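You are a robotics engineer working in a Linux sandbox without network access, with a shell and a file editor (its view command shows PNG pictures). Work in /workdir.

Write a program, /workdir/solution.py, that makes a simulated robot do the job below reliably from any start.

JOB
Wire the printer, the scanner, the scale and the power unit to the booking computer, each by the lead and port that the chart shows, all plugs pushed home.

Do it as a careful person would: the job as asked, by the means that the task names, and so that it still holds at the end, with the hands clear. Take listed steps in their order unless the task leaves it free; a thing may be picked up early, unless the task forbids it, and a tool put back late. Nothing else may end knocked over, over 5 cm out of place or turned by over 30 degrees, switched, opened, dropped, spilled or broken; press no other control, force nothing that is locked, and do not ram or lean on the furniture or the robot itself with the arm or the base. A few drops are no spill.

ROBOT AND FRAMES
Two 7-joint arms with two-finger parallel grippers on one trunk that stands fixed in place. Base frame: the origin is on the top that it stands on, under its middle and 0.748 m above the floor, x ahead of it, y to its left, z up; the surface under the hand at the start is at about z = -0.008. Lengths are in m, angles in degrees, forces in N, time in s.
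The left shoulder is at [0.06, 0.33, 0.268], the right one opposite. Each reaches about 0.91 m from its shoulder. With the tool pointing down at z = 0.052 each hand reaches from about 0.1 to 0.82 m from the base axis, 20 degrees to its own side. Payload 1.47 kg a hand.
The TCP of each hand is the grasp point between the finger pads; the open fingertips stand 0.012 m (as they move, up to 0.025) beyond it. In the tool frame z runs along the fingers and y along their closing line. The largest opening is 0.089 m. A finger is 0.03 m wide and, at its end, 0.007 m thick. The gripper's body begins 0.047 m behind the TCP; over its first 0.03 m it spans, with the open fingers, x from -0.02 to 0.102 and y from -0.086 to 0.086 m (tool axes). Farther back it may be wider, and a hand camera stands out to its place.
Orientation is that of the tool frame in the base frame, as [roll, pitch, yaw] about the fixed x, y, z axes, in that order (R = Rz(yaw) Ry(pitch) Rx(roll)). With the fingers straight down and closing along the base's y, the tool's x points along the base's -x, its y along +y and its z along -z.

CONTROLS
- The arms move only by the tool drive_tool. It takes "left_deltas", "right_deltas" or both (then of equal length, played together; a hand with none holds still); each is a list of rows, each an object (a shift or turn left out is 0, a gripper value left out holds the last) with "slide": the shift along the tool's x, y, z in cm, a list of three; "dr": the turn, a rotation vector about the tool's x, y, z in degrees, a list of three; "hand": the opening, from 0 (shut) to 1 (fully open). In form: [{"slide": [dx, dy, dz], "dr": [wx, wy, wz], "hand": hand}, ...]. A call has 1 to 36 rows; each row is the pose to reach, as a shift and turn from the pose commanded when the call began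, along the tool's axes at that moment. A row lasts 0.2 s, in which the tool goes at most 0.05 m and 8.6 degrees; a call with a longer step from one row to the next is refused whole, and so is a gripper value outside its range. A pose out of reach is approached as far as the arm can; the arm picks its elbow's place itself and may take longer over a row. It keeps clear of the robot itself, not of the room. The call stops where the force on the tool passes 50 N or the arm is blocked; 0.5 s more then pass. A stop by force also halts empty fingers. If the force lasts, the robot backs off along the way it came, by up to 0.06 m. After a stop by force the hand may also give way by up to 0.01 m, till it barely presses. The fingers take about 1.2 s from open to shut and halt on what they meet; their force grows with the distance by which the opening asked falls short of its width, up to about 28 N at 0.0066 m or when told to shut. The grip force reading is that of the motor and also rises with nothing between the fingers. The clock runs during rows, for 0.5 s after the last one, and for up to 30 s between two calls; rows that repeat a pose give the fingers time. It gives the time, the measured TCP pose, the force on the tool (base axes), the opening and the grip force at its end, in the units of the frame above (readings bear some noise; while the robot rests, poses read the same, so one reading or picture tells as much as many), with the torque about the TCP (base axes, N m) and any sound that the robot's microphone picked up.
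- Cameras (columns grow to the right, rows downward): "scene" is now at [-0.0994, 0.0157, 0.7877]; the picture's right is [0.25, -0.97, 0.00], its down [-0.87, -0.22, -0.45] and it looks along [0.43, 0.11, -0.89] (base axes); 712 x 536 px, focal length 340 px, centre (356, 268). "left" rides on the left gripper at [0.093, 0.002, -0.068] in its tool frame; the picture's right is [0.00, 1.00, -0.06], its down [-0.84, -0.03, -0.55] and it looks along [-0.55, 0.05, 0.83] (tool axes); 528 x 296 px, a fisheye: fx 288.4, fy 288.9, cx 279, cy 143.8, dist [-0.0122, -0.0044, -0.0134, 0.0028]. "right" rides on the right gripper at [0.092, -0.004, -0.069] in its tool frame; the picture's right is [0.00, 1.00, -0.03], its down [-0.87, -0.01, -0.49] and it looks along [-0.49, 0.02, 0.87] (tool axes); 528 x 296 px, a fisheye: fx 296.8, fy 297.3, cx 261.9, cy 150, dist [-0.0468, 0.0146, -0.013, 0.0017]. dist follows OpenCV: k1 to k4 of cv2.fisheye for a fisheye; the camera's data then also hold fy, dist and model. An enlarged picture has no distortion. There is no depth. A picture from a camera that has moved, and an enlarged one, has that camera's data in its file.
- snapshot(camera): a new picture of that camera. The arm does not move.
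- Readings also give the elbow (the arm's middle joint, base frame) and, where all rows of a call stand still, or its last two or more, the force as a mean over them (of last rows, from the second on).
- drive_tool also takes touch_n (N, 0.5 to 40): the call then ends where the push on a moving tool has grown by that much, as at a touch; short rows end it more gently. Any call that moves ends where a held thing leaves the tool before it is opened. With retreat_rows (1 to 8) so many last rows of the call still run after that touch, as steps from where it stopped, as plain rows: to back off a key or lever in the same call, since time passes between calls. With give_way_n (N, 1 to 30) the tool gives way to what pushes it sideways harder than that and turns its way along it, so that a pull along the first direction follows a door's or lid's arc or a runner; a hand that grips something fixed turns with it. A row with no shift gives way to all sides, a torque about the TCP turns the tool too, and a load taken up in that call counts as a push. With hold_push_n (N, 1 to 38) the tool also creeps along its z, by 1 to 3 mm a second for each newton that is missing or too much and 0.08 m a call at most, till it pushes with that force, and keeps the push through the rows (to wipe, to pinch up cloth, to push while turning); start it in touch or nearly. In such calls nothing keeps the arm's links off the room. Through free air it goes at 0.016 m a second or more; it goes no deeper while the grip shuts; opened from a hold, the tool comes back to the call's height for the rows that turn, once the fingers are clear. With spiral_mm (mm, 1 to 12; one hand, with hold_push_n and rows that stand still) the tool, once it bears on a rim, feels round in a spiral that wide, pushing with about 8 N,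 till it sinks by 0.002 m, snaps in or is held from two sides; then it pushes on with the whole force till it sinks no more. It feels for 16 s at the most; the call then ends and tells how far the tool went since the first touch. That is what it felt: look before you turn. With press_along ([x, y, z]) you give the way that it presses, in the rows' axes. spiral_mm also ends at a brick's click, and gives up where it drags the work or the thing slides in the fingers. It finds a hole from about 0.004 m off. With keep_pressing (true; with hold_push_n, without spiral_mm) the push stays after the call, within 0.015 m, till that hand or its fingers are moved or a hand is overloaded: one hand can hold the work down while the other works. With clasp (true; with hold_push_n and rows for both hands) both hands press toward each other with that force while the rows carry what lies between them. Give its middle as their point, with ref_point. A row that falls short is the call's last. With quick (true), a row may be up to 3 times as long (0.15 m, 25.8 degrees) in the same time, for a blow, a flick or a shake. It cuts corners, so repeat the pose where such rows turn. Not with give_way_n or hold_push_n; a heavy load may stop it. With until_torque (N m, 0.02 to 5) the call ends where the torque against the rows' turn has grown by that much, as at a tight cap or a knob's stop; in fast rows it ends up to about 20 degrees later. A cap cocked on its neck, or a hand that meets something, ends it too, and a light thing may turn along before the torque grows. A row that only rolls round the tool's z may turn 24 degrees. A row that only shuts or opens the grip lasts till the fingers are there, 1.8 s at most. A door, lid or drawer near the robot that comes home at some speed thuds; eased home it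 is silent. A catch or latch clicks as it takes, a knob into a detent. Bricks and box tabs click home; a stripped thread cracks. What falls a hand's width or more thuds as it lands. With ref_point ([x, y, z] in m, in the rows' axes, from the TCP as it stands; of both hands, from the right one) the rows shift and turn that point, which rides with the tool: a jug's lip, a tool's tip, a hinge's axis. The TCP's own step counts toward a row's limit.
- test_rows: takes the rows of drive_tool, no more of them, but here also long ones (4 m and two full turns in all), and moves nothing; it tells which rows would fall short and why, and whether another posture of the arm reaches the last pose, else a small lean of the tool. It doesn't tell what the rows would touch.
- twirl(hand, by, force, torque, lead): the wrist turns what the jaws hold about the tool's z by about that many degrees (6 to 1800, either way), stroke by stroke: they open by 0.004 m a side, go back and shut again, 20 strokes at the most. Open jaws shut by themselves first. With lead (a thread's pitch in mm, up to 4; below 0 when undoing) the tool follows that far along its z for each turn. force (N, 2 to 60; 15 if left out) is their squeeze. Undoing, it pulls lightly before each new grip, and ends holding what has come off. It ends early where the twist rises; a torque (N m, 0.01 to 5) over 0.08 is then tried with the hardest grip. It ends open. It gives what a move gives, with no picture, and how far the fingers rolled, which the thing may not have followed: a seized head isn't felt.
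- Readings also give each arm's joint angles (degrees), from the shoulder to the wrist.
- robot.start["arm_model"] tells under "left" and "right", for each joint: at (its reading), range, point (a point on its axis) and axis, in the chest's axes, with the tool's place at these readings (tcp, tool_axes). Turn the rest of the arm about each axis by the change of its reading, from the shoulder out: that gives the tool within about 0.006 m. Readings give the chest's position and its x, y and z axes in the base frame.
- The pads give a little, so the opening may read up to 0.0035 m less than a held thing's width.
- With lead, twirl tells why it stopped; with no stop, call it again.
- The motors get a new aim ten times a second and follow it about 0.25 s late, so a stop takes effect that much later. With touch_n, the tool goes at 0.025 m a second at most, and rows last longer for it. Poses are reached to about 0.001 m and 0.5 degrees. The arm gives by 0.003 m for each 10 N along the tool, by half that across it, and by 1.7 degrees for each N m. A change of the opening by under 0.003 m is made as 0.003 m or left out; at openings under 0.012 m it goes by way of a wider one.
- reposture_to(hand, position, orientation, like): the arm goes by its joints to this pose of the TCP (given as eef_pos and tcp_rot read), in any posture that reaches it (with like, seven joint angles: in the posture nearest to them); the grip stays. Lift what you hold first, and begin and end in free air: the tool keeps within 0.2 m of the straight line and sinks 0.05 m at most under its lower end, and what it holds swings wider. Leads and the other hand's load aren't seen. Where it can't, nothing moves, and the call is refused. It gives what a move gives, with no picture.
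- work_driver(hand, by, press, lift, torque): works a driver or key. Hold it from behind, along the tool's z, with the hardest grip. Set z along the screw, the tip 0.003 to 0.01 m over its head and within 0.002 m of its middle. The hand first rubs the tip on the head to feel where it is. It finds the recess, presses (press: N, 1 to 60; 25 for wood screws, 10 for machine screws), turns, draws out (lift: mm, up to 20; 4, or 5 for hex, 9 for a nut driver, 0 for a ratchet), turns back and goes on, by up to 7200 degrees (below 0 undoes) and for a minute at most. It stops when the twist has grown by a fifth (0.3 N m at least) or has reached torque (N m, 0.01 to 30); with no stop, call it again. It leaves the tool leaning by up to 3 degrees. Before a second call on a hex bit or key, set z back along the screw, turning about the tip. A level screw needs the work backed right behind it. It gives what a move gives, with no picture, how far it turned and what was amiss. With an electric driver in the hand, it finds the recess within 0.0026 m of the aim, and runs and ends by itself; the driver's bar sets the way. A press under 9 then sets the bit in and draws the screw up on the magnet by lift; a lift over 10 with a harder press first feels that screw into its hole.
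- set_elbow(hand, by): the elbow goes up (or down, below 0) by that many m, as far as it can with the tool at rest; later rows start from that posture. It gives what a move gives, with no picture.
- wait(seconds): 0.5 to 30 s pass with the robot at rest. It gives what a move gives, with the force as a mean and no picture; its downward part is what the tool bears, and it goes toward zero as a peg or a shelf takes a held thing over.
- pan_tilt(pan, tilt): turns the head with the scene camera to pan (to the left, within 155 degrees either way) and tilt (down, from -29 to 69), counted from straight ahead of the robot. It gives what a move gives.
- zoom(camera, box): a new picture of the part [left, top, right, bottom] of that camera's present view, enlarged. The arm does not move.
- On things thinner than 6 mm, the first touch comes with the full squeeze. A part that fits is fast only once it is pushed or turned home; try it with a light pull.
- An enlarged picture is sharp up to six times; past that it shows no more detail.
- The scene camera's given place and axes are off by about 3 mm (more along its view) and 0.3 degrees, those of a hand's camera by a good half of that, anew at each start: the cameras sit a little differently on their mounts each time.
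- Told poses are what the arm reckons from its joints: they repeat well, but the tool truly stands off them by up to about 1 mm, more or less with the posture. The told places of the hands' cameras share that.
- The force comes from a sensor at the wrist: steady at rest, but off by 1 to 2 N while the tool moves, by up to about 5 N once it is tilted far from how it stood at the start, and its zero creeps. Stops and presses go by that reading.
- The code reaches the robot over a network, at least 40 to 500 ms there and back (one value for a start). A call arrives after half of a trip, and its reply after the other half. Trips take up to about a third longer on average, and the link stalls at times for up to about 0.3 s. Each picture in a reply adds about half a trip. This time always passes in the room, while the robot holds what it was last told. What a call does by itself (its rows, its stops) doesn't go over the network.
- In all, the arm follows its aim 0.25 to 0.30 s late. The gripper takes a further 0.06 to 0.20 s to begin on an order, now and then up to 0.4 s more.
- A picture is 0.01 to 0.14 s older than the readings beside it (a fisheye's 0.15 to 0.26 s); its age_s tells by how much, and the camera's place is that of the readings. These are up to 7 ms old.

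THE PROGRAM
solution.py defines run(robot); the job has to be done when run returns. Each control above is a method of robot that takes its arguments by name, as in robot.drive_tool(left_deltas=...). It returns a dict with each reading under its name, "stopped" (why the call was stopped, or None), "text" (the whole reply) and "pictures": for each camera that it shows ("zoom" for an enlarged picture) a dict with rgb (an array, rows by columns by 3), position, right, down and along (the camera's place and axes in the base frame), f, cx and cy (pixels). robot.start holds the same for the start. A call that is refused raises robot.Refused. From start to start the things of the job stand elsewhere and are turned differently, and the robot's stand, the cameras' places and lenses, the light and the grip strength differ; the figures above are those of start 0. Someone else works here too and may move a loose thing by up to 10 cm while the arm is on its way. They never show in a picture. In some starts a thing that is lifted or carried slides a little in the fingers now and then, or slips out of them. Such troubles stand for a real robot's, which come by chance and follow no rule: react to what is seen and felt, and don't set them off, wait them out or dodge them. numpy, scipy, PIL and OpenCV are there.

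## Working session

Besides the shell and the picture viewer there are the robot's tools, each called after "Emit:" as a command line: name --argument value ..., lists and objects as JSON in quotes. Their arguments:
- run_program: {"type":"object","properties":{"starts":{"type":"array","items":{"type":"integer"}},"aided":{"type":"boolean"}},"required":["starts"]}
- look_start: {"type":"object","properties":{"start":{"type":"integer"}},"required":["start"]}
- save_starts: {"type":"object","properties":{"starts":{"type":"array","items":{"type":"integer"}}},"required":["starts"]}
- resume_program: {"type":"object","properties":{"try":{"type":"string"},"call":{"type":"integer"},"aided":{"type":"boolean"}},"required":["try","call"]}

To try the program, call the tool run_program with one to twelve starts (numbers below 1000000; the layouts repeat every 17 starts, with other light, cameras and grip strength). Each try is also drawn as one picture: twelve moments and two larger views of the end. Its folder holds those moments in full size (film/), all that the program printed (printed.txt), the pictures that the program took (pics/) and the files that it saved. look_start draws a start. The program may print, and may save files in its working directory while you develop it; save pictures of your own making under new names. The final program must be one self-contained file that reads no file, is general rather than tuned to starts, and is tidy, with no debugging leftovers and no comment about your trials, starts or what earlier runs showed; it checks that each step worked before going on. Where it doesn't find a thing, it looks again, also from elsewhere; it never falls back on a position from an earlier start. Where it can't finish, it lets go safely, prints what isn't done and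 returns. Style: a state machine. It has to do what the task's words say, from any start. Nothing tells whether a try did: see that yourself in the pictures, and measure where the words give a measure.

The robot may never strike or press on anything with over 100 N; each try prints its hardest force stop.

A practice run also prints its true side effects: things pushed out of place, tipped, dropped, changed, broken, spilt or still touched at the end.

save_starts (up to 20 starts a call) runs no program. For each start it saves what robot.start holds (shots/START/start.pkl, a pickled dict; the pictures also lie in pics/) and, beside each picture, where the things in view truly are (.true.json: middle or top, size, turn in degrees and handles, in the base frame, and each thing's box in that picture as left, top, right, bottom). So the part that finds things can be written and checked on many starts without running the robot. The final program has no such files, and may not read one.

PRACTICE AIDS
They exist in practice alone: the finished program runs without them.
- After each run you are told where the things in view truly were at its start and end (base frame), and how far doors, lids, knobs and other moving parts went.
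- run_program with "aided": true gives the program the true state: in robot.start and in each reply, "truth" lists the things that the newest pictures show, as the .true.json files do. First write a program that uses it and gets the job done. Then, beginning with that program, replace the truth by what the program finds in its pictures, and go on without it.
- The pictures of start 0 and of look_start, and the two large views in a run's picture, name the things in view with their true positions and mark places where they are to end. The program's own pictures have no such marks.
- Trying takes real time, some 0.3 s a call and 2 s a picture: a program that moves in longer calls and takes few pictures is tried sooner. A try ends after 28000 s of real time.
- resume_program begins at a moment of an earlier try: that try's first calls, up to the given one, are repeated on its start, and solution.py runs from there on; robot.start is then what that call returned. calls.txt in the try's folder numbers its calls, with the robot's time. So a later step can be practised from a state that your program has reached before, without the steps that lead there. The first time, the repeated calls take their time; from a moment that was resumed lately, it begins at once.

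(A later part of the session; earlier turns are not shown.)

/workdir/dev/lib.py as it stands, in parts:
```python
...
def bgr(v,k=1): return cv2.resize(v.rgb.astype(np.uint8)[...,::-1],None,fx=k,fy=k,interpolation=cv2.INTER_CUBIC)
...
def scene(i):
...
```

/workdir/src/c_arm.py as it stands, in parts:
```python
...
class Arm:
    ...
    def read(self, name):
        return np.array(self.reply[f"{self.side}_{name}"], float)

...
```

```bash
cd /workdir; cat src/a_head.py; cat src/b_vision.py
```

```text
"""Wires the printer, scanner, scale and power unit to the booking computer as the chart shows."""
import itertools
from dataclasses import dataclass, field
from functools import cached_property

import cv2
import numpy as np
from PIL import Image, ImageDraw, ImageFont
from scipy.optimize import linear_sum_assignment, minimize
from scipy.spatial.transform import Rotation

# ---------------------------------------------------------------- geometry

UP = np.array([0.0, 0.0, 1.0])
FINGERS_DOWN = np.diag([-1.0, 1.0, -1.0])


class StepFailed(Exception):
    """A step did not have the effect that it should have."""


def turn(axis, degrees):
    c, s = np.cos(np.radians(degrees)), np.sin(np.radians(degrees))
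    i, j = {"x": (1, 2), "y": (2, 0), "z": (0, 1)}[axis]
    matrix = np.eye(3)
    matrix[i, i], matrix[i, j], matrix[j, i], matrix[j, j] = c, -s, s, c
    return matrix


def tool(heading, lean=0.0, roll=0.0):
    """Tool axes with the fingers down and the hand's camera looking along the heading."""
    return turn("z", heading) @ turn("x", roll) @ turn("y", -lean) @ FINGERS_DOWN


def wrap(degrees):
    return (degrees + 180.0) % 360.0 - 180.0


def bearing(vector):
    return float(np.degrees(np.arctan2(vector[1], vector[0])))


def rotation_vector(matrix):
    return Rotation.from_matrix(matrix).as_rotvec(degrees=True)


def rotation_matrix(vector):
    return Rotation.from_rotvec(vector, degrees=True).as_matrix()


def poses_between(start, goal, step, turn_step):
    """Evenly spaced (position, axes) pairs after start, up to and with goal."""
    twist = rotation_vector(start[1].T @ goal[1])
    shift = goal[0] - start[0]
    count = int(np.ceil(max(np.linalg.norm(shift) / step, np.linalg.norm(twist) / turn_step, 1)))
    return [(start[0] + shift * k / count, start[1] @ rotation_matrix(twist * k / count))
            for k in range(1, count + 1)]


@dataclass
class Place:
    """A level frame: x runs along the heading and y to its left."""
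    origin: np.ndarray
    heading: float

    @property
    def axes(self):
        return turn("z", self.heading)

    def at(self, x=0.0, y=0.0, z=0.0):
        return self.origin + self.axes @ (x, y, z)

    def world(self, points):
        return self.origin + np.asarray(points) @ self.axes.T

    def local(self, points):
        return (np.asarray(points) - self.origin) @ self.axes

    def moved(self, x=0.0, y=0.0, z=0.0, degrees=0.0):
        return Place(self.at(x, y, z), self.heading + degrees)


# ---------------------------------------------------------------- what the things look like

# Each tone is a range of some of these logarithms: light (brightness against the desk's), red and blue (against
# green), above and below (a narrow thing's brightness against what lies round it), stripes (fine contrast).
SLACK = {"light": 0.13, "red": 0.06, "blue": 0.06, "above": 0.06, "below": 0.10, "stripes": 0.015}
TONES = {
    "pale": {"light": (0.10, 2.0), "red": (-0.08, 0.10), "blue": (-0.20, 0.02)},
    "paper": {"light": (-0.30, 2.0), "red": (-0.06, 0.10), "blue": (-0.22, -0.02)},
    "shaded": {"light": (-0.60, 0.40), "red": (-0.10, 0.08), "blue": (-0.18, 0.02)},
    "grey": {"light": (-0.65, -0.08), "red": (-0.12, 0.02), "blue": (-0.06, 0.07)},
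    "display": {"light": (-0.35, 0.20), "red": (-0.20, -0.06), "blue": (-0.30, -0.12)},
    "dark": {"light": (-3.0, -0.55), "red": (-0.25, 0.10), "blue": (-0.14, 0.13)},
    "blue": {"light": (-1.9, -0.30), "red": (-0.60, -0.12), "blue": (0.20, 0.70)},
    "red": {"light": (-2.3, -0.30), "red": (0.35, 4.0), "blue": (-0.50, 0.80)},
    "grille": {"light": (-1.5, -0.05), "stripes": (0.045, 1.0)},
    "WHITE": {"light": (-0.10, 2.0), "red": (-0.08, 0.10), "blue": (-0.18, 0.04), "above": (0.22, 9.0)},
    "BLACK": {"light": (-3.0, -0.35), "red": (-0.25, 0.15), "blue": (-0.18, 0.18), "below": (0.45, 9.0)},
    "ORANGE": {"light": (-1.0, 1.0), "red": (0.36, 2.0), "blue": (-4.0, -0.30)},
    "YELLOW": {"light": (-1.0, 1.0), "red": (-0.05, 0.26), "blue": (-4.0, -0.45)},
}


@dataclass
class Block:
    """A box with rounded edges, in its thing's frame. Its tones are those of its top and its sides."""
    x: tuple
    y: tuple
    z: tuple
    radius: float
    top: str
    side: str = None
    lean: float = 0.0
    outlined: bool = True

    def __post_init__(self):
        bounds = np.array([self.x, self.y, self.z], float)
        self.axes = turn("y", self.lean)
        self.middle, self.half = self.axes @ bounds.mean(axis=1), np.diff(bounds)[:, 0] / 2

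    def own(self, points):
        return (points - self.middle) @ self.axes

    def hides(self, points, eye):
        points, eye = self.own(points), self.own(eye)
        rays, half = eye - points + 1e-12, self.half - 0.35 * self.radius
        first, second = (-half - points) / rays, (half - points) / rays
        enter, leave = np.minimum(first, second).max(axis=1), np.maximum(first, second).min(axis=1)
        return (enter < leave) & (leave > 1e-4)

    def faces(self, eye):
        """A tone and a grid of points for each face that looks toward the eye."""
        sight = self.own(eye) / np.linalg.norm(self.own(eye))
        spread = np.linspace(-0.72, 0.72, 4)
        for axis, tone in enumerate((self.side, self.side, self.top)):
            if tone and abs(sight[axis]) > 0.25 and np.delete(self.half, axis).min() > 0.002:
                grid = np.insert(list(itertools.product(spread, spread)), axis, np.sign(sight[axis]), axis=1)
                yield tone, self.middle + grid * self.half @ self.axes.T

    def edges(self, eye, spacing):
        """Points along each edge in sight, the directions across it, and the tone inside if it is an outline."""
        eye, core = self.own(eye), np.maximum(self.half - self.radius, 0)
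        for (i, j), signs in itertools.product(((0, 1), (0, 2), (1, 2)), itertools.product((1, -1), repeat=2)):
            along = 3 - i - j
            seen = [axis for axis, sign in zip((i, j), signs) if sign * eye[axis] > self.half[axis]]
            count = int(2 * core[along] / spacing)
            if not (self.outlined and seen and count):
                continue
            outward = np.zeros(3)
            outward[[i, j]] = signs
            points = outward * core + np.outer((np.arange(count) + 0.5) / count * 2 - 1, np.eye(3)[along] * core)
            across = np.cross(np.eye(3)[along], eye - points)
            across *= np.where(across @ outward < 0, -1, 1)[:, None] / np.linalg.norm(across, axis=1)[:, None]
            points = points + self.radius * (across if len(seen) == 1 else outward / np.sqrt(2))
            tone = None if len(seen) == 2 else self.top if seen == [2] else self.side
            yield self.middle + points @ self.axes.T, across @ self.axes.T, tone


@dataclass
class Shape:
    """Blocks on the desk. x runs from a device's front to its back, and from a plug's cord to its tip."""
    blocks: list
    spacing: float = 0.008

    def in_sight(self, block, points, eye):
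        hidden = [other.hides(points, eye) for other in self.blocks if other.radius and other is not block]
        return ~np.any(hidden + [np.zeros(len(points), bool)], axis=0)

    def edges(self, eye, blocks=None):
        for block in blocks or self.blocks:
            for points, across, tone in block.edges(eye, self.spacing):
                keep = self.in_sight(block, points, eye)
                yield points[keep], across[keep], tone

    def patches(self, eye):
        """Groups of (tone, points): one that should not show the tones, round the outline, then one for each block."""
        toned = [block for block in self.blocks if block.top or block.side]
        groups = [[(tone, (points + self.spacing * across)[::2]) for points, across, tone in self.edges(eye, toned) if tone]]
        groups += [[(tone, points[self.in_sight(block, points, eye)]) for tone, points in block.faces(eye)] for block in toned]
        return [[(tone, points) for tone, points in group if len(points)] for group in groups]


def span(width, middle=0.0):
    return middle - width / 2, middle + width / 2


DEPTH = 0.11
FRONT = -DEPTH / 2
PORT_HEIGHT = 0.036


def case(width, height, top, side):
    return Block(span(DEPTH), span(width), (0.004, height), 0.003, top, side)


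def grille(slots, height):
    length, level = span(0.06, 0.005), (height, height + 0.0005)
    return [Block(length, span(0.008 * slots - 0.004, 0.002), level, 0.0, "grille", outlined=False)] + [
        Block(length, span(0.003, 0.008 * (k - (slots - 1) / 2) + 0.002), level, 0.0, None) for k in range(slots)]


DEVICES = {
    "COMPUTER": Shape([case(0.24, 0.064, "grey", "dark"), *grille(26, 0.064)]),
    "PRINTER": Shape([case(0.13, 0.094, "paper", "shaded"),
                      Block(span(0.063, 0.016), span(0.104), (0.088, 0.111), 0.006, "grey"),
                      Block(span(0.005, -0.032), span(0.088), (0.094, 0.0945), 0.0, None)]),
    "SCANNER": Shape([case(0.085, 0.064, "dark", "dark"),
                      Block(span(0.046, 0.030), span(0.072), (0.110, 0.166), 0.008, "dark", "dark"),
                      Block((0.006, 0.007), span(0.055), (0.116, 0.157), 0.0, None, "red")]),
    "SCALE": Shape([case(0.14, 0.064, "pale", "shaded"),
                    Block(span(0.070, 0.016), span(0.133), (0.066, 0.071), 0.0, "dark"),
                    Block(span(0.020, -0.038), span(0.060), (0.064, 0.0645), 0.0, "display")]),
    "POWER UNIT": Shape([case(0.08, 0.070, "blue", "blue"), *grille(6, 0.070)]),
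}
PORT_NAMES = ("PRINT", "SPARE", "SCAN", "SCALE", "POWER")
PORT_PITCH = 0.046
BODY = 0.028


@dataclass
class Lead:
    """The sizes of a lead's plugs and of the ports that take them."""
    colour: str
    width: float
    height: float
    tip: float
    port: tuple
    round_port: bool = False

    def shape(self, tone=None):
        tone = tone or self.colour
        return Shape([Block(span(BODY), span(self.width), (0.0, self.height), 0.002, tone, tone),
                      Block((-0.034, -BODY / 2), span(0.005), span(0.005, self.height / 2), 0.002, tone)], 0.004)


LEADS = {lead.colour: lead for lead in (
    Lead("WHITE", 0.018, 0.011, 0.009, (0.0144, 0.0067)), Lead("ORANGE", 0.018, 0.011, 0.009, (0.0144, 0.0067)),
    Lead("YELLOW", 0.017, 0.014, 0.013, (0.014, 0.0104)), Lead("BLACK", 0.013, 0.013, 0.010, (0.0077, 0.0077), True))}

CHART_LEAN = 30.0
CHART = Shape([Block((0.0, 0.003), span(0.42), (0.05, 0.306), 0.0, None, None, CHART_LEAN),
               Block((-0.0005, 0.0), (-0.06, 0.21), (0.05, 0.306), 0.0, None, "paper", CHART_LEAN, False),
               Block((-0.0005, 0.0), (-0.202, -0.072), (0.045, 0.263), 0.0, None, "dark", CHART_LEAN)], 0.01)
CHART_ROWS = 0.206 - 0.0463 * np.arange(4)


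# ---------------------------------------------------------------- pictures

def usual_colour(rgb):
    """The colour that most of these pixels are near to."""
    pixels = rgb.reshape(-1, 3)
    pixels = np.log(pixels[::max(len(pixels) // 3000, 1)] + 8.0)
    tones = np.c_[pixels.mean(axis=1) / 0.2, (pixels[:, 0] - pixels[:, 1]) / 0.035, (pixels[:, 2] - pixels[:, 1]) / 0.035]
    near = np.abs(tones[::15, None] - tones).max(axis=2) < 1
    return np.exp(np.median(pixels[near[near.sum(axis=1).argmax()]], axis=0)) - 8.0


class View:
    """A picture together with its camera."""

    def __init__(self, picture):
        self.picture = picture
        self.rgb = picture["rgb"].astype(np.float32)
        self.eye = np.array(picture["position"], float)
        self.axes = np.array([picture["right"], picture["down"], picture["along"]], float).T
        self.desk_colour, self.balance = None, np.ones(3)
        self.maps = {}

    def project(self, points):
        camera = self.picture
        x, y, z = np.moveaxis((points - self.eye) @ self.axes, -1, 0)
        if camera.get("model") == "fisheye":
            radius = np.hypot(x, y) + 1e-9
            angle = np.arctan2(radius, z)
            scale = angle * np.polyval([*camera["dist"][::-1], 1.0], angle ** 2) / radius
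        else:
            scale = 1 / np.maximum(z, 1e-3)
        return camera["cx"] + camera["f"] * x * scale, camera["cy"] + camera.get("fy", camera["f"]) * y * scale

    def shows(self, points):
        column, row = self.project(points)
        return (column > 2) & (row > 2) & (column < self.rgb.shape[1] - 2) & (row < self.rgb.shape[0] - 2)

    def sample(self, image, points, border=cv2.BORDER_REPLICATE):
        column, row = (np.float32(value - 0.5) for value in self.project(points))
        return cv2.remap(image, column, row, cv2.INTER_LINEAR, borderMode=border)

    def blurred(self, image, point, size):
        """The image, smoothed over a length in metres at the point."""
        pixels = size * self.picture["f"] / np.linalg.norm(point - self.eye)
        return cv2.GaussianBlur(image, (0, 0), max(pixels, 0.5))

    def flatten(self, middle, right, up, width, height, pitch):
        """A rectangle in space as it looks from straight in front."""
        across, upward = np.meshgrid(np.arange(pitch - width, width, 2 * pitch) / 2, np.arange(height - pitch, -height, -2 * pitch) / 2)
        return self.sample(self.blurred(self.rgb, middle, 0.4 * pitch), middle + across[..., None] * right + upward[..., None] * up)

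    @cached_property
    def features(self):
        rgb = cv2.GaussianBlur(self.rgb, (0, 0), 0.6)
        logs = np.log(rgb * np.float32(self.balance) + 4)
        light = np.log((rgb.mean(axis=2) + 1) / np.float32(self.desk_colour.mean()))
        per_mm = 0.001 * self.picture["f"] * -self.axes[2, 2] / self.eye[2]
        square = np.ones((int(15 * per_mm) * 2 + 1,) * 2, np.uint8)
        contrast = cv2.GaussianBlur(np.abs(light - cv2.GaussianBlur(light, (0, 0), 2 * per_mm)), (0, 0), 2.5 * per_mm)
        return {"light": light, "red": logs[..., 0] - logs[..., 1], "blue": logs[..., 2] - logs[..., 1],
                "above": cv2.morphologyEx(light, cv2.MORPH_TOPHAT, square),
                "below": cv2.morphologyEx(light, cv2.MORPH_BLACKHAT, square),
                "stripes": cv2.morphologyEx(contrast, cv2.MORPH_OPEN, np.ones((int(10 * per_mm) * 2 + 1,) * 2, np.uint8))}

    def likeness(self, tone):
        """For each pixel, from 0 to 1, how well it fits the tone."""
        if tone not in self.maps:
            self.maps[tone] = np.exp(-sum(((self.features[name] - np.clip(self.features[name], *limits)) / SLACK[name]) ** 2
                                          for name, limits in TONES[tone].items()))
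        return self.maps[tone]

    def tone_fit(self, shape, place, shifts):
        """How well the shape's tones are there, and end at its outline, for each shift of the place."""
        shares = []
        for group in shape.patches(place.local(self.eye)):
            found = [self.sample(self.likeness(tone), place.world(points) + shifts[:, None], cv2.BORDER_CONSTANT)
                     for tone, points in group]
            shares.append(np.hstack(found).mean(axis=1) if found else np.full(len(shifts), 0.1))
        return (1 - 0.8 * shares[0]) * np.prod(np.add(shares[1:], 0.003), axis=0) ** (1 / len(shares[1:]))

    def edge_fit(self, shape, place, reach, width):
        """Moves the place by up to about reach till the shape's edges lie on the picture's. Gives it with their strength."""
        image = self.blurred(np.sqrt(self.rgb / self.desk_colour.mean()).astype(np.float32),
                             place.world(shape.blocks[0].middle), 0.7 * width)
        points, across, _ = zip(*shape.edges(place.local(self.eye)))
        points, across = np.vstack(points), np.vstack(across) * width
        shown = self.shows(place.world(points))
        if shown.mean() < 0.4:
            return place, 0.0
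        pairs = np.stack([points + across, points - across])[:, shown]
        lever = np.radians(np.hypot(*shape.blocks[0].half[:2]))

        def strength(shifts, arc):
            turned = Place(place.origin, place.heading + arc / lever).world(pairs)
            outer, inner = (self.sample(image, side + shifts[:, None]) for side in turned)
            step = np.linalg.norm(outer - inner, axis=2)
            return (step / (step + 0.15)).mean(axis=1, dtype=float)

        steps = np.arange(-round(reach / width), round(reach / width) + 1) * width
        shifts = level_grid(steps, steps)
        table = np.array([strength(shifts, arc) for arc in steps])
        arc, shift = np.unravel_index(table.argmax(), table.shape)
        start = np.array([*shifts[shift, :2], steps[arc]])
        best = minimize(lambda v: -strength(np.array([[v[0], v[1], 0.0]]), v[2])[0], start, method="Nelder-Mead",
                        options={"initial_simplex": start + 0.5 * width * np.eye(4, 3), "xatol": width / 20, "fatol": 1e-3})
        return Place(place.origin + (*best.x[:2], 0.0), place.heading + best.x[2] / lever), -best.fun

    def candidates(self, shape, spots, headings, count):
        """The best places for the shape by its tones, among the spots and headings."""
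        best = np.zeros((len(spots), 2))
        sectors = np.round(np.arctan2(*(spots - self.eye).T[1::-1]) / 0.3)
        for sector, heading in itertools.product(np.unique(sectors), headings):
            inside = np.flatnonzero(sectors == sector)
            middle = spots[inside].mean(axis=0)
            fit = self.tone_fit(shape, Place(middle, heading), spots[inside] - middle)
            better = fit > best[inside, 0]
            best[inside[better]] = np.c_[fit, np.full(len(fit), heading)][better]
        for _ in range(count):
            if not len(spots) or best[:, 0].max() < 0.15:
                return
            index = best[:, 0].argmax()
            yield Place(spots[index], best[index, 1])
            best[np.linalg.norm(spots - spots[index], axis=1) < 3 * shape.spacing, 0] = 0

    def find(self, shape, spots, headings, count=3):
        """(score, place) for the places where the shape seems to be, the best first."""
        found = []
        for place in self.candidates(shape, spots, headings, count):
            place, _ = self.edge_fit(shape, place, 1.5 * shape.spacing, 0.4 * shape.spacing)
            place, edges = self.edge_fit(shape, place, 0.25 * shape.spacing, 0.25 * shape.spacing)
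            found.append((edges * self.tone_fit(shape, place, np.zeros((1, 3)))[0], place))
        return sorted(found, key=lambda item: -item[0])


def mosaic(whole, parts, enlargement):
    """One sharp picture from a pinhole camera's whole view and enlarged parts of it."""
    picture = {**whole, **{key: whole[key] * enlargement for key in ("f", "cx", "cy")}}
    rgb = cv2.resize(whole["rgb"], None, fx=enlargement, fy=enlargement, interpolation=cv2.INTER_CUBIC).astype(np.float32)
    for part in parts:
        scale = picture["f"] / part["f"]
        matrix = np.array([[scale, 0, picture["cx"] - 0.5 - scale * (part["cx"] - 0.5)],
                           [0, scale, picture["cy"] - 0.5 - scale * (part["cy"] - 0.5)]])
        rows, columns = (np.minimum(np.minimum(np.arange(n), np.arange(n)[::-1]) / 25, 1) for n in part["rgb"].shape[:2])
        weight, sharp = (cv2.warpAffine(np.float32(image), matrix, rgb.shape[1::-1], flags=cv2.INTER_CUBIC)
                         for image in (np.outer(rows, columns), part["rgb"]))
        rgb += weight[..., None] * (sharp - rgb)
    return {**picture, "rgb": np.clip(rgb, 0, 255)}


def level_grid(xs, ys, z=0.0):
    return np.array([(x, y, z) for x in xs for y in ys])


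def word_fit(patch, words):
    """For each word, how much it looks like the one that is written in the patch."""
    grey = patch.mean(axis=2)
    grey = grey - cv2.medianBlur(np.uint8(grey), 2 * grey.shape[0] + 1)
    ink = np.maximum(grey * np.sign(np.mean(grey ** 3)), 0)
    _, _, boxes, _ = cv2.connectedComponentsWithStats(np.uint8(ink > 0.4 * np.percentile(ink, 97)))
    letters = np.array([(x, y, x + w, y + h) for x, y, w, h, _ in boxes[1:]
                        if 0 < y < len(ink) / 2 < y + h < len(ink) and h > len(ink) / 4])
    if not len(letters):
        return np.zeros(len(words))
    top, bottom = np.median(letters[:, 1::2], axis=0).astype(int)
    written = ink[top:bottom, letters[:, 0].min():letters[:, 2].max()]

    def standard(image):
        image = cv2.GaussianBlur(cv2.resize(np.float32(image), (96, 16), interpolation=cv2.INTER_AREA), (0, 0), 1.5)
        return (image - image.mean()) / (image.std() + 1e-6)

    def printed(word):
        sheet = Image.new("L", (600, 100))
        ImageDraw.Draw(sheet).text((10, 10), word, 255, ImageFont.load_default(60), stroke_width=1)
        return np.array(sheet.crop(sheet.getbbox()))

    return np.array([np.mean(standard(written) * standard(printed(word))) for word in words])


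def read_words(patches, words):
    """Which of the words stands in each patch, if each is used once at most."""
    fits = np.array([word_fit(patch, words) for patch in patches])
    rows, columns = linear_sum_assignment(fits, maximize=True)
    TRACE("words", fits[rows, columns].round(2), np.sort(fits, axis=1)[:, -2].round(2))
    if fits[rows, columns].mean() < 0.4 or np.sort(fits[rows, columns])[1] < 0.3:
        raise StepFailed("the writing could not be read")
    return [words[column] for column in columns]


def read_chart(view, place):
    """(device, colour of the lead, port of the computer) for each row of the chart."""
    right, up = -place.axes[:, 1], (place.axes @ turn("y", CHART_LEAN))[:, 2]

    def column(words, middle, rise, width, height):
        return read_words([view.flatten(place.origin + middle * right + (row + rise) * up, right, up, width, height, 0.0007)
                           for row in CHART_ROWS], words)

    return list(zip(column(list(DEVICES)[1:], -0.133, 0.001, 0.119, 0.027), column(list(LEADS), 0.001, 0.012, 0.12, 0.026),
                    column(PORT_NAMES, 0.142, -0.002, 0.112, 0.036)))
```

```bash
cd /workdir; cat src/c_arm.py; cat src/dbg.py; cat src/t_common.py
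```

```text
# ---------------------------------------------------------------- arms

class Linkage:
    """Kinematics of one arm: a shoulder of three joints, an elbow and an offset wrist."""

    def __init__(self, model, chest):
        self.limits = np.array(model["range"], float)
        points, axes = np.array(model["point"] + [model["tcp"]]) + chest, np.array(model["axis"], float)
        tool_axes = np.array(model["tool_axes"]).T
        for i, angle in enumerate(model["at"]):
            back = rotation_matrix(-angle * axes[i] / np.linalg.norm(axes[i]))
            points[i:] = points[i] + (points[i:] - points[i]) @ back.T
            axes[i:] = axes[i:] @ back.T
            tool_axes = back @ tool_axes
        self.signs = np.sign(axes.sum(axis=1))
        self.shoulder, self.flange = points[1], np.round(tool_axes)
        self.upper, self.fore, self.hand = np.diff(points[[1, 3, 5, 7]], axis=0) * (1, 0, 1)

    def forward(self, angles):
        """The tool's position and axes, a point on each joint's axis, and those axes."""
        frame, point, points, axes = np.eye(3), self.shoulder, [], []
        links = {3: self.upper, 4: self.fore, 6: self.hand}
        for i, angle in enumerate(angles * self.signs):
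            if i in links:
                point = point + frame @ links[i]
            points.append(point)
            axes.append(frame[:, 2 - i % 2] * self.signs[i])
            frame = frame @ turn("zy"[i % 2], angle)
        return point, frame @ self.flange, np.array(points), np.array(axes)

    def postures(self, position, axes):
        """Joint angles that give the pose, for a range of angles of the last joint."""
        upper, fore = np.linalg.norm(self.upper), np.linalg.norm(self.fore)
        straight = bearing(self.upper[::-2]) - bearing(self.fore[::-2])
        for last in np.arange(-168.0, 169.0, 6.0):
            wrist_axes = axes @ self.flange.T @ turn("z", -last)
            reach = position - wrist_axes @ self.hand - self.shoulder
            cosine = (reach @ reach - upper ** 2 - fore ** 2) / (2 * upper * fore)
            if abs(cosine) >= 1:
                continue
            elbow = straight + np.degrees(np.arccos(cosine))
            own_reach = self.upper + turn("y", elbow) @ self.fore
            aim = turn("z", bearing(reach)) @ turn("y", bearing((reach[2], np.hypot(*reach[:2]))))
            untilt = turn("y", -bearing(own_reach[::-2]))
            forearm, hinge = (untilt @ turn("y", elbow))[:, 2], aim.T @ wrist_axes[:, 1]
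            cosine = -forearm[2] * hinge[2] / (forearm[0] * np.hypot(*hinge[:2]) + 1e-12)
            if abs(cosine) >= 1:
                continue
            for side in (1, -1):
                frame = aim @ turn("z", bearing(hinge) + side * np.degrees(np.arccos(cosine))) @ untilt
                first, second, third = bearing(frame[:, 2]), np.degrees(np.arccos(frame[2, 2])), bearing(frame[2] * (-1, 1, 1))
                if abs(third) > 90:
                    first, second, third = wrap(first + 180), -second, wrap(third + 180)
                rest = (frame @ turn("y", elbow)).T @ wrist_axes
                fifth, sixth = bearing((rest[1, 1], -rest[0, 1])), bearing((rest[2, 2], -rest[2, 0]))
                yield np.array([first, second, third, elbow, fifth, sixth, last]) * self.signs

    def strain(self, angles, points):
        """How awkward a posture is: joints near their stops, the elbow low or far to one side."""
        room = np.minimum(angles - self.limits[:, 0], self.limits[:, 1] - angles)
        reach, elbow = points[5] - self.shoulder, points[3] - self.shoulder
        elbow = elbow - reach * (elbow @ reach) / (reach @ reach)
        sideways = elbow @ np.cross(UP, reach) / np.hypot(*reach[:2])
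        swivel = np.degrees(np.arcsin(min(abs(sideways) / np.linalg.norm(elbow), 1.0)))
        if room.min() < 3 or swivel > 60 or elbow[2] < 0:
            return np.inf
        return (swivel / 30) ** 2 + np.sum(np.maximum(1 - room / 20, 0) ** 2) * 4 + (angles[5] < 0)

    def route_strain(self, angles, route):
        """The worst strain when the route is followed from a posture with the least joint motion."""
        position, axes, points, hinges = self.forward(angles)
        worst = self.strain(angles, points)
        for start, goal in zip(route, route[1:]):
            for target, target_axes in poses_between(start, goal, 0.02, 5.0):
                if worst == np.inf:
                    return worst
                error = np.r_[target - position, np.radians(rotation_vector(target_axes @ axes.T))]
                jacobian = np.vstack([np.cross(hinges, position - points).T, hinges.T])
                step = jacobian.T @ np.linalg.solve(jacobian @ jacobian.T + 1e-5 * np.eye(6), error)
                angles = angles + np.degrees(step)
                position, axes, points, hinges = self.forward(angles)
                reached = np.linalg.norm(target - position) < 0.01
                worst = max(worst, self.strain(angles, points)) if reached else np.inf
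        return worst


FULL_OPENING = 0.089
FINGERTIP = 0.025
FINGER_HALF_WIDTH = 0.015
TRAVEL_HEIGHT = 0.27
PARKED = np.array([0.0, -50.0, -25.0, 105.0, 0.0, 125.0, 0.0])


class Arm:
    """One arm. It keeps track of the commanded pose, from which drive_tool counts its rows."""

    def __init__(self, robot, side):
        self.robot, self.side = robot, side
        self.linkage = Linkage(robot.start["arm_model"][side], np.array(robot.start["chest position"]))
        self.reply = robot.start
        self.aim = self.pose
        self.parked = False

    def read(self, name):
        return np.array(self.reply[f"{self.side}_{name}"], float)

    @property
    def pose(self):
        return self.position, Rotation.from_euler("xyz", self.read("tcp_rot"), degrees=True).as_matrix()

    @property
    def position(self):
        return self.read("eef_pos")

    @property
    def force(self):
        return self.read("ft_force")

    @property
    def gap(self):
        return float(self.read("finger_gap"))

    def rows(self, poses):
        origin, axes = self.aim
        return [{"slide": (100 * axes.T @ (position - origin)).tolist(),
                 "dr": rotation_vector(axes.T @ goal).tolist()} for position, goal in poses]

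    def drive(self, position=None, axes=None, gap=None, step=0.03, rest=1, **options):
        """Goes in a straight line. Tells whether nothing stopped it."""
        goal = (self.aim[0] if position is None else np.array(position, float), self.aim[1] if axes is None else axes)
        poses = poses_between(self.aim, goal, step, 7.5) + [goal] * rest
        self.parked = False
        while poses:
            batch, poses = poses[:22], poses[22:]
            rows = self.rows(batch)
            if gap is not None:
                rows[0]["hand"] = min(gap / FULL_OPENING, 1.0)
            self.reply = self.robot.drive_tool(**{f"{self.side}_deltas": rows}, **options)
            DEBUG(self, goal)
            if "out of reach" in self.reply["text"]:
                self.aim = self.pose
                raise StepFailed(f"a pose is out of the {self.side} arm's reach")
            if self.reply["stopped"]:
                self.aim = self.pose
                return False
            self.aim = batch[-1]
        return True

    def move(self, *pose, **options):
        if not self.drive(*pose, **options):
            raise StepFailed(f"the {self.side} arm was stopped: {self.reply['stopped']}")

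    def settle(self, position, axes, **options):
        """Goes to a pose in free air and takes out the error that is left."""
        self.move(position, axes, rest=2, **options)
        for _ in range(2):
            reached, reached_axes = self.pose
            if np.linalg.norm(position - reached) > 0.006:
                raise StepFailed(f"something is in the way of the {self.side} hand")
            self.move(self.aim[0] + position - reached, axes @ reached_axes.T @ self.aim[1], rest=3)

    def grip(self, gap):
        self.drive(gap=gap, rest=3)

    def can_follow(self, route):
        poses = [pose for start, goal in zip([self.aim] + route, route) for pose in poses_between(start, goal, 1.0, 45.0)]
        text = self.robot.test_rows(**{f"{self.side}_deltas": self.rows(poses)})["text"]
        TRACE(text[:300]) if "fall short" in text else None
        return "fall short" not in text

    def rise(self):
        if self.position[2] < TRAVEL_HEIGHT - 0.01:
            self.move((*self.aim[0][:2], TRAVEL_HEIGHT))

    def take_posture(self, angles):
        """Goes by the joints, high over the desk. Tells whether it got there."""
        self.rise()
        position, axes, _, _ = self.linkage.forward(angles)
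        try:
            self.reply = self.robot.reposture_to(
                hand=self.side, position=position.tolist(), like=angles.tolist(),
                orientation=Rotation.from_matrix(axes).as_euler("xyz", degrees=True).tolist())
        except self.robot.Refused as refusal:
            TRACE("refused", self.side, self.read("joint angles").round(), angles.round(), refusal)
            return False
        self.parked = False
        self.aim = self.pose
        TRACE("posture", self.side, angles.round(), self.read("joint angles").round(), self.reply["stopped"], self.reply["time_s"])
        return not self.reply["stopped"]

    def park(self):
        if not self.parked:
            self.parked = self.take_posture(PARKED)


import pickle, time
VERBOSE = True
def TRACE(*a): print(*a)
def DEBUG(arm, goal):
    r = arm.reply
    ex = [l for l in r['text'].split('\n') if not l.startswith(('left_','right_','chest','head','time','left joints','right joints'))]
    if VERBOSE or r['stopped']:
        print(' ', arm.side[0], round(r['time_s']), np.round(goal[0]*1000,1).tolist(), 'e', np.round((arm.position-goal[0])*1000,1).tolist(), np.round(rotation_vector(arm.pose[1]@goal[1].T),1).tolist(), 'F', arm.force.tolist(), arm.gap, (r['stopped'] or '')[:75], [e for e in ex if e != r['stopped']] or '')
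class T:
    def __init__(s,robot):
        s.robot=robot; s.arms=[Arm(robot,h) for h in('left','right')]
        for a in s.arms: a.park()
    def begin(s,route,arms=None,flip=None):
        route=[(np.array([*route[0][0][:2],max(TRAVEL_HEIGHT,route[0][0][2])]),route[0][1])]+route
        c=[(a.linkage.route_strain(q,route),i,q) for i,a in enumerate(s.arms) if arms is None or a.side in arms for q in a.linkage.postures(*route[0]) if flip is None or (q[5]<0)==flip]
        for cost,i,q in sorted(c,key=lambda t:t[0])[:4]:
            if cost==np.inf: break
            a=s.arms[i]; s.arms[1-i].park(); print('cost',round(cost,2))
            if a.take_posture(q) and a.can_follow(route[1:]): return a
        raise StepFailed('no posture')
    def snap(s,a,name):
        r=s.robot.snapshot(camera=a if isinstance(a,str) else a.side); pickle.dump(r,open(name+'.pkl','wb')); return r
    def zoom(s,a,P,k,name):
        v=s.robot.start['pictures'][a.side]; p0=np.array(s.robot.start[a.side+'_eef_pos']); R0=Rotation.from_euler('xyz',s.robot.start[a.side+'_tcp_rot'],degrees=True).as_matrix()
        p,R=a.pose; Q=p0+R0@R.T@(P-p)-v['position']; x,y,z=Q@v['right'],Q@v['down'],Q@v['along']; r=np.hypot(x,y); d=np.arctan2(r,z)/r
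        u,w=v['cx']+v['f']*x*d,v['cy']+v['f']*y*d; h=264/k; u=np.clip(u,h,528-h); w=np.clip(w,h,296-h)
        r=s.robot.zoom(camera=a.side,box=[int(u-h),int(w-h),int(u+h),int(w+h)]); pickle.dump(r,open(name+'.pkl','wb')); return r
```

```bash
cd /workdir; cat dev/lib.py; cat dev/pm.py; cat dev/mont.py; cat tmp/t2.py; cat tmp/t5.py; cat dev/base.py
```

```text
import glob,pickle,time,sys,json
exec(open('/workdir/src/a_head.py').read()+open('/workdir/src/b_vision.py').read())
L=pickle.load(open('/workdir/dev/layouts.pkl','rb'))
NAMES={'COMPUTER':'booking computer','PRINTER':'waybill printer','SCANNER':'desk scanner','SCALE':'desk scale','POWER UNIT':'power unit'}
def pv(f):
    r=pickle.load(open(f,'rb')); return View(list(r['pictures'].values())[0]),r
def lv(f):
    p=json.load(open(f[:-4]+'.json')); p['rgb']=cv2.imread(f)[...,::-1].copy(); return View(p)
def draw(im,v,shape,place,k=1,col=(0,255,255)):
    for pts,_,_ in shape.edges(place.local(v.eye)):
        if len(pts):
            for u,w in zip(*v.project(place.world(pts))): cv2.circle(im,(int(u*k),int(w*k)),1,col,-1)
def bgr(v,k=1): return cv2.resize(v.rgb.astype(np.uint8)[...,::-1],None,fx=k,fy=k,interpolation=cv2.INTER_CUBIC)
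def grid(ims,cols,out):
    h=max(m.shape[0] for m in ims); w=max(m.shape[1] for m in ims)
    ims=[np.pad(m,((0,h-m.shape[0]),(0,w-m.shape[1]),(0,0))) for m in ims]; ims+=[ims[0]*0]*(-len(ims)%cols)
    cv2.imwrite(out,np.vstack([np.hstack(ims[i:i+cols]) for i in range(0,len(ims),cols)]))
def scene(i):
    d=glob.glob(f'/workdir/runs/01[23]_start{i}')[0]; rs=[pickle.load(open(f'{d}/{n}.pkl','rb')) for n in('view','chart','z0','z2','z1')]
    v=View(mosaic(rs[0]['pictures']['scene'],[r['pictures']['zoom'] for r in rs[1:]],3)); r=rs[0]
    z0=[t for t in r['truth'] if 'plug' in t['name']][0]['foot_top_z'][0]
    a=v.eye-v.axes[:,2]*v.eye[2]/v.axes[2,2]
    v.desk_colour=usual_colour(v.flatten(np.array([.32,a[1],z0]),np.array([0,-1,0]),np.array([1,0,0]),.8,.14,.005))
    px=v.rgb[::4,::4].reshape(-1,3); px=px[(px.mean(1)>1.15*v.desk_colour.mean())&(px.max(1)<250)&(px.min(1)>.7*px.max(1))]
    w=np.median(px/px[:,1:2],axis=0); v.balance=np.array([.985,1,.965])/w
    return v,a,z0,r['truth']
def TRACE(*a): print(*a,end=' ')
import sys,pickle,cv2,numpy as np,os
out,cols,w=sys.argv[1],int(sys.argv[2]),int(sys.argv[3]); ims=[]
for f in sys.argv[4:]:
    r=pickle.load(open(f,'rb')); im=list(r['pictures'].values())[0]['rgb'][...,::-1]
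    im=cv2.resize(im,(w,im.shape[0]*w//im.shape[1]),interpolation=cv2.INTER_AREA).copy(); cv2.putText(im,os.path.basename(f)[:-4],(3,15),0,.5,(0,255,255),1); ims.append(im)
rows=[]
for i in range(0,len(ims),cols):
    r=ims[i:i+cols]; h=max(m.shape[0] for m in r); r=[np.pad(m,((0,h-m.shape[0]),(0,0),(0,0))) for m in r]; r+=[r[0]*0]*(cols-len(r)); rows.append(np.hstack(r))
cv2.imwrite(out,np.vstack(rows))
import sys,cv2,numpy as np
# mont.py out cols width files...
out,cols,w=sys.argv[1],int(sys.argv[2]),int(sys.argv[3])
ims=[]
for f in sys.argv[4:]:
    im=cv2.imread(f); im=cv2.resize(im,(w,int(im.shape[0]*w/im.shape[1])),interpolation=cv2.INTER_AREA)
    cv2.putText(im,f.split('/')[-1][:-4],(3,13),0,0.45,(0,255,255),1); ims.append(im)
rows=[]
for i in range(0,len(ims),cols):
    r=ims[i:i+cols]; h=max(x.shape[0] for x in r)
    r=[np.pad(x,((0,h-x.shape[0]),(0,0),(0,0))) for x in r]
    while len(r)<cols:r.append(np.zeros_like(r[0]))
    rows.append(np.hstack(r))
cv2.imwrite(out,np.vstack(rows))
exec(open('dev/lib.py').read())
W=[]
def TRACE(*a): W.append(f'{a[1].min():.2f}/{(a[1]-a[2]).min():.2f}')
for i in range(17,34):
    t0=time.time(); v,a,z0,truth=scene(i); W.clear()
    spots=level_grid(np.arange(.26,.68,.01),a[1]+np.arange(-.75,.7,.01),z0); s=''
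    for n,sh in list(DEVICES.items())+[('CHART',CHART)]:
        if n in('PRINTER','SCALE'): continue
        f=v.find(sh,spots,np.arange(-84,85,12) if n!='CHART' else np.arange(-18,19,6))
        if not f: s+=f' {n[:5]} none'; continue
        sc,p=f[0]; t=L[i%17].get(NAMES.get(n,'wiring chart'))
        o=[x for x,q in f if np.linalg.norm(q.origin-p.origin)>.02]
        s+=f'|{n[:4]} {sc:.2f}/{max(o+[0]):.2f}'+(' %d,%d,%.0f'%((p.origin[0]-t[0])*1e3,(p.origin[1]-t[1])*1e3,p.heading-t[2]) if t else '')
    try: r=''.join(w[0][:4:3]+w[1][0]+w[2][:4:3] for w in read_chart(v,p))
    except StepFailed: r='FAIL'
    print(i,(s+' '+r+' '+' '.join(W)).replace('0.','.'),round(time.time()-t0))
exec(open('dev/lib.py').read())
for i in range(17,34):
    v,a,z0,truth=scene(i); v.features; t0=time.time(); s=''
    spots=level_grid(np.arange(.0,.5,.003),a[1]+np.arange(-.75,.7,.003),z0)
    for c,lead in LEADS.items():
        m=cv2.erode(v.likeness(c),np.ones((5,5),np.uint8)); u,w=v.project(spots+UP*lead.height); ok=v.shows(spots+UP*lead.height)
        sp=spots[ok][m[w[ok].astype(int),u[ok].astype(int)]>.3]
        f=v.find(lead.shape(),sp,np.arange(-180,180,15),6); T=[t for t in truth if t['name']==c.lower()+' plug']; s+=f'|{c[0]}'
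        for sc,p in f[:3]:
            t=min(T,key=lambda t:np.linalg.norm(p.origin[:2]-t['centre'][:2])); e=np.linalg.norm(p.origin[:2]-t['centre'][:2])
            s+=f' {sc:.2f}'+(f'({e*1e3:.0f},{wrap(p.heading-t["yaw"]-90):.0f})' if e<.03 else 'x')
    print(i,s.replace('0.','.'),round(time.time()-t0))
import numpy as np, cv2, pickle, time
from scipy.spatial.transform import Rotation as Rot
def rotz(a): return Rot.from_euler('z',a,degrees=True).as_matrix()
def roty(a): return Rot.from_euler('y',a,degrees=True).as_matrix()
def rotx(a): return Rot.from_euler('x',a,degrees=True).as_matrix()
DOWN=np.diag([-1.,1,-1])
def project(p,P):
    P=np.atleast_2d(P)-p['position']
    x,y,z=P@p['right'],P@p['down'],P@p['along']
    if p.get('model')=='fisheye':
        r=np.hypot(x,y); th=np.arctan2(r,z); k=p['dist']
        d=th*(1+k[0]*th**2+k[1]*th**4+k[2]*th**6+k[3]*th**8)/np.maximum(r,1e-9)
        return np.stack([p['cx']+p['f']*x*d,p['cy']+p['fy']*y*d],1)
    return np.stack([p['cx']+p['f']*x/z,p['cy']+p.get('fy',p['f'])*y/z],1)
class B:
    def __init__(s,robot): s.r=robot; s.s=robot.start; s.n=0
    def pose(s,h): return np.array(s.s[h+'_eef_pos']),Rot.from_euler('xyz',s.s[h+'_tcp_rot'],degrees=True).as_matrix()
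    def move(s,h,p=None,R=None,hand=None,step=0.04,hold=1,**kw):
        p0,R0=s.pose(h)
        if p is None:p=p0
        if R is None:R=R0
        d=R0.T@(np.array(p)-p0); w=Rot.from_matrix(R0.T@R).as_rotvec(degrees=True)
        n=int(max(1,np.ceil(np.linalg.norm(d)/step),np.ceil(np.linalg.norm(w)/7.5)))
        rows=[{'slide':list(d*100*(i+1)/n),'dr':list(w*(i+1)/n)} for i in range(n)]
        rows+=[dict(rows[-1]) for _ in range(hold)]
        if hand is not None:
            for r in rows:r['hand']=hand
        s.s=s.r.drive_tool(**{h+'_deltas':rows},**kw)
        print('move',h,np.round(p,4),'->',s.s[h+'_eef_pos'],s.s[h+'_tcp_rot'],s.s[h+'_ft_force'],s.s[h+'_finger_gap'],s.s['stopped'],s.s[h+'_joint angles'],list(s.s.get('pictures',{})))
        return s.s
    def snap(s,c,name=None):
        r=s.r.snapshot(camera=c); p=r['pictures'][c]; s.save(r,name); return p
    def save(s,r,name):
        if name: pickle.dump(r,open(name+'.pkl','wb'))
    def zoom(s,c,view,P,k,name=None):
        u,v=project(view,P)[0]; H,W=view['rgb'].shape[:2]; w,h=W/k/2,H/k/2
        u=np.clip(u,w,W-w);v=np.clip(v,h,H-h)
        r=s.r.zoom(camera=c,box=[int(u-w),int(v-h),int(u+w),int(v+h)]); s.save(r,name); return r['pictures']['zoom']
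def rodr(a,t):
    K=np.array([[0,-a[2],a[1]],[a[2],0,-a[0]],[-a[1],a[0],0]]); return np.eye(3)+np.sin(t)*K+(1-np.cos(t))*K@K
class Kin:
    def __init__(s,start,h):
        m=start['arm_model'][h]; c=np.array(start['chest position'])
        s.at=np.array(m['at']); s.rng=np.array(m['range']); s.pt=np.array(m['point'])+c; s.ax=np.array(m['axis']); s.ax/=np.linalg.norm(s.ax,axis=1)[:,None]
        s.tcp=np.array(m['tcp'])+c; s.R=np.array(m['tool_axes']).T
    def fk(s,q):
        R=np.eye(3);t=np.zeros(3);P=[];A=[]
        for i in range(7):
            P.append(R@s.pt[i]+t);A.append(R@s.ax[i])
            Ri=rodr(s.ax[i],np.radians(q[i]-s.at[i])); t=t+R@(s.pt[i]-Ri@s.pt[i]); R=R@Ri
        return R@s.tcp+t,R@s.R,np.array(P),np.array(A)
    def ik(s,p,R,q,n=60):
        q=np.array(q,float)
        for _ in range(n):
            p1,R1,P,A=s.fk(q); e=np.r_[p-p1,0.3*Rot.from_matrix(R@R1.T).as_rotvec()]
            if np.linalg.norm(e)<1e-5:break
            J=np.vstack([np.cross(A,p1-P).T,0.3*A.T]); W=np.array([1,1,.1,1,1,1,1]);J=J*W
            dq=np.degrees(W*(J.T@np.linalg.solve(J@J.T+1e-4*np.eye(6),e))); dq*=min(1,15/np.abs(dq).max())
            q=np.clip(q+dq,s.rng[:,0],s.rng[:,1])
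        return q,np.linalg.norm(e)
def goq(b,h,q):
    k=Kin(b.r.start if 'arm_model' in b.r.start else pickle.load(open('/workdir/shots/0/start.pkl','rb')),h); p,R,_,_=k.fk(q)
    try:
        b.s=b.r.reposture_to(hand=h,position=list(p),orientation=list(Rot.from_matrix(R).as_euler('xyz',degrees=True)),like=list(map(float,q)))
        print('goq',h,np.round(q),np.round(p,4),'->',b.s[h+'_eef_pos'],b.s[h+'_joint angles'],b.s['stopped'],b.s['time_s'])
        return True
    except b.r.Refused as e: print('refused',h,e); return False
import json
def load(f):
    p=json.load(open(f[:-4]+'.json')); p={k:(np.array(v) if isinstance(v,list) else v) for k,v in p.items()}
    p['rgb']=cv2.imread(f)[...,::-1].copy(); return p
def rectify(p,o,u,v,ur,vr,res):
    U,V=np.meshgrid(np.arange(ur[0],ur[1],res),np.arange(vr[1],vr[0],-res))
    P=np.array(o)+U[...,None]*u+V[...,None]*v
    uv=project(p,P.reshape(-1,3)).reshape(*U.shape,2).astype(np.float32)-0.5
    return cv2.remap(p['rgb'],uv[...,0],uv[...,1],cv2.INTER_CUBIC)
def extra(r): return [l for l in r['text'].split('\n') if not l.startswith(('left_','right_','chest','head','time','left joints','right joints'))]
class C(B):
    def __init__(s,robot):
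        B.__init__(s,robot); s.cmd={h:s.pose(h) for h in('left','right')}
    def move(s,h,p=None,R=None,hand=None,step=0.04,hold=1,quiet=False,**kw):
        p0,R0=s.cmd[h]
        p=p0 if p is None else np.array(p,float)
        if R is None:R=R0
        d=R0.T@(p-p0); w=Rot.from_matrix(R0.T@R).as_rotvec(degrees=True)
        n=int(max(1,np.ceil(np.linalg.norm(d)/step),np.ceil(np.linalg.norm(w)/7.5)))
        if n+hold>36:
            s.move(h,(p+p0)/2,R0@Rot.from_rotvec(w/2,degrees=True).as_matrix(),hand,step,0,True,**kw)
            if s.s['stopped']: print(s.s['stopped']); return s.s
            return s.move(h,p,R,hand,step,hold,quiet,**kw)
        rows=[{'slide':list(d*100*(i+1)/n),'dr':list(w*(i+1)/n)} for i in range(n)]
        rows+=[dict(rows[-1]) for _ in range(hold)]
        if hand is not None:
            for r in rows:r['hand']=hand
        s.s=s.r.drive_tool(**{h+'_deltas':rows},**kw)
        pm,Rm=s.pose(h)
        s.cmd[h]=(pm,Rm) if s.s['stopped'] or 'hold_push_n' in kw else (p,R)
        if not quiet or s.s['stopped']: print(h[0],np.round(p*1000,1).tolist(),'e',np.round((pm-p)*1000,1).tolist(),np.round(Rot.from_matrix(Rm@R.T).as_rotvec(degrees=True),1).tolist(),'F',s.s[h+'_ft_force'],s.s[h+'_finger_gap'],s.s['stopped'] or '',extra(s.s) or '')
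        return s.s
def show(r,names):
    for t in r['truth']:
        if any(n in t['name'] for n in names) and 'lead' not in t['name']: print('   ',t['name'],t['centre'],t.get('yaw'),t.get('tilt'))
def find(r,name,near=None):
    c=[t for t in r['truth'] if t['name']==name]
    if near is not None: c.sort(key=lambda t:np.linalg.norm(np.array(t['centre'][:2])-near[:2]))
    return np.array(c[0]['centre']),c[0]['yaw']+90
def pick(b,h,c,hd,tilt=0,z0=-0.008,back=0.004):
    R=rotz(hd)@roty(-tilt)@DOWN; d=rotz(hd)[:,0]
    g=np.array([c[0],c[1],z0+0.001+0.012*np.sin(np.radians(abs(tilt)))])-back*d
    p=g-0.025*R[:,2]
    b.move(h,p+[0,0,0.06],R,hand=0.35,quiet=True,hold=3)
    b.move(h,p,R,step=0.01,quiet=True)
    b.move(h,p,R,hand=0,hold=5)
    pm,Rm=b.pose(h); off=rotz(hd).T@(pm-c)
    b.move(h,p+[0,0,0.04],R,step=0.01,quiet=True)
    return off
LOG=[]
def fpush(b,h,t,R,Z,down,depth,fmax=34,ratio=1.0):
    """t: TCP place with the tip at the face"""
    n=Z[:,0]
    b.move(h,t-0.002*n,R,step=0.005,quiet=True)
    c=t-0.002*n; Rc=R
    for _ in range(2):
        pm,Rm=b.pose(h); c=c+(t-0.002*n-pm); Rc=R@Rm.T@Rc; b.move(h,c,Rc,hold=3,quiet=True)
    F0=np.array(b.s[h+'_ft_force']); LOG.append((h,c,Rc,b.s,True))
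    for i in range(60):
        pm,Rm=b.pose(h); F=Z.T@(np.array(b.s[h+'_ft_force'])-F0); x=Z.T@(pm-t)*1000
        print('  ',x.round(1).tolist(),F.round(1).tolist(),[e for e in extra(b.s) if 'heard' in e] or '')
        if 'snap' in b.s['text'] or 'click' in b.s['text'] or -F[0]>fmax or x[0]>depth: break
        want=min(down,max(0,-F[0]*ratio))
        c=c+Z@np.array([0.0015,0.0003*F[1],0.0002*(F[2]-want)])
        Rc=Rot.from_rotvec(0.7*Rot.from_matrix(R@Rm.T).as_rotvec()).as_matrix()@Rc
        b.move(h,c,Rc,hold=2,quiet=True); LOG.append((h,c,Rc,b.s,False))
        if b.s['stopped']: c,Rc=b.cmd[h]
    b.move(h,*b.pose(h),quiet=True); b.move(h,hand=0.35,hold=4,quiet=True)
    b.move(h,b.pose(h)[0]+[0,0,0.06]-0.005*n,R,quiet=True)
    pickle.dump(LOG,open('log.pkl','wb'))
```

```bash
cd /workdir; cat > tmp/v1.py <<'E'
exec(open('dev/lib.py').read())
v,a,z0,t=scene(int(sys.argv[1])); cv2.imwrite('tmp/a.png',cv2.resize(bgr(v),None,fx=.75,fy=.75,interpolation=cv2.INTER_AREA))
E
python tmp/v1.py 22; python dev/pm.py tmp/m0.png 3 528 runs/014_start22/{comp,scale,power}_a.pkl runs/014_start22/{comp,scale,power}_z.pkl runs/014_start22/{scan,prn}_a.pkl runs/014_start22/prn_top.pkl runs/014_start22/{scan,prn}_z.pkl
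```

```text
(no output)
```

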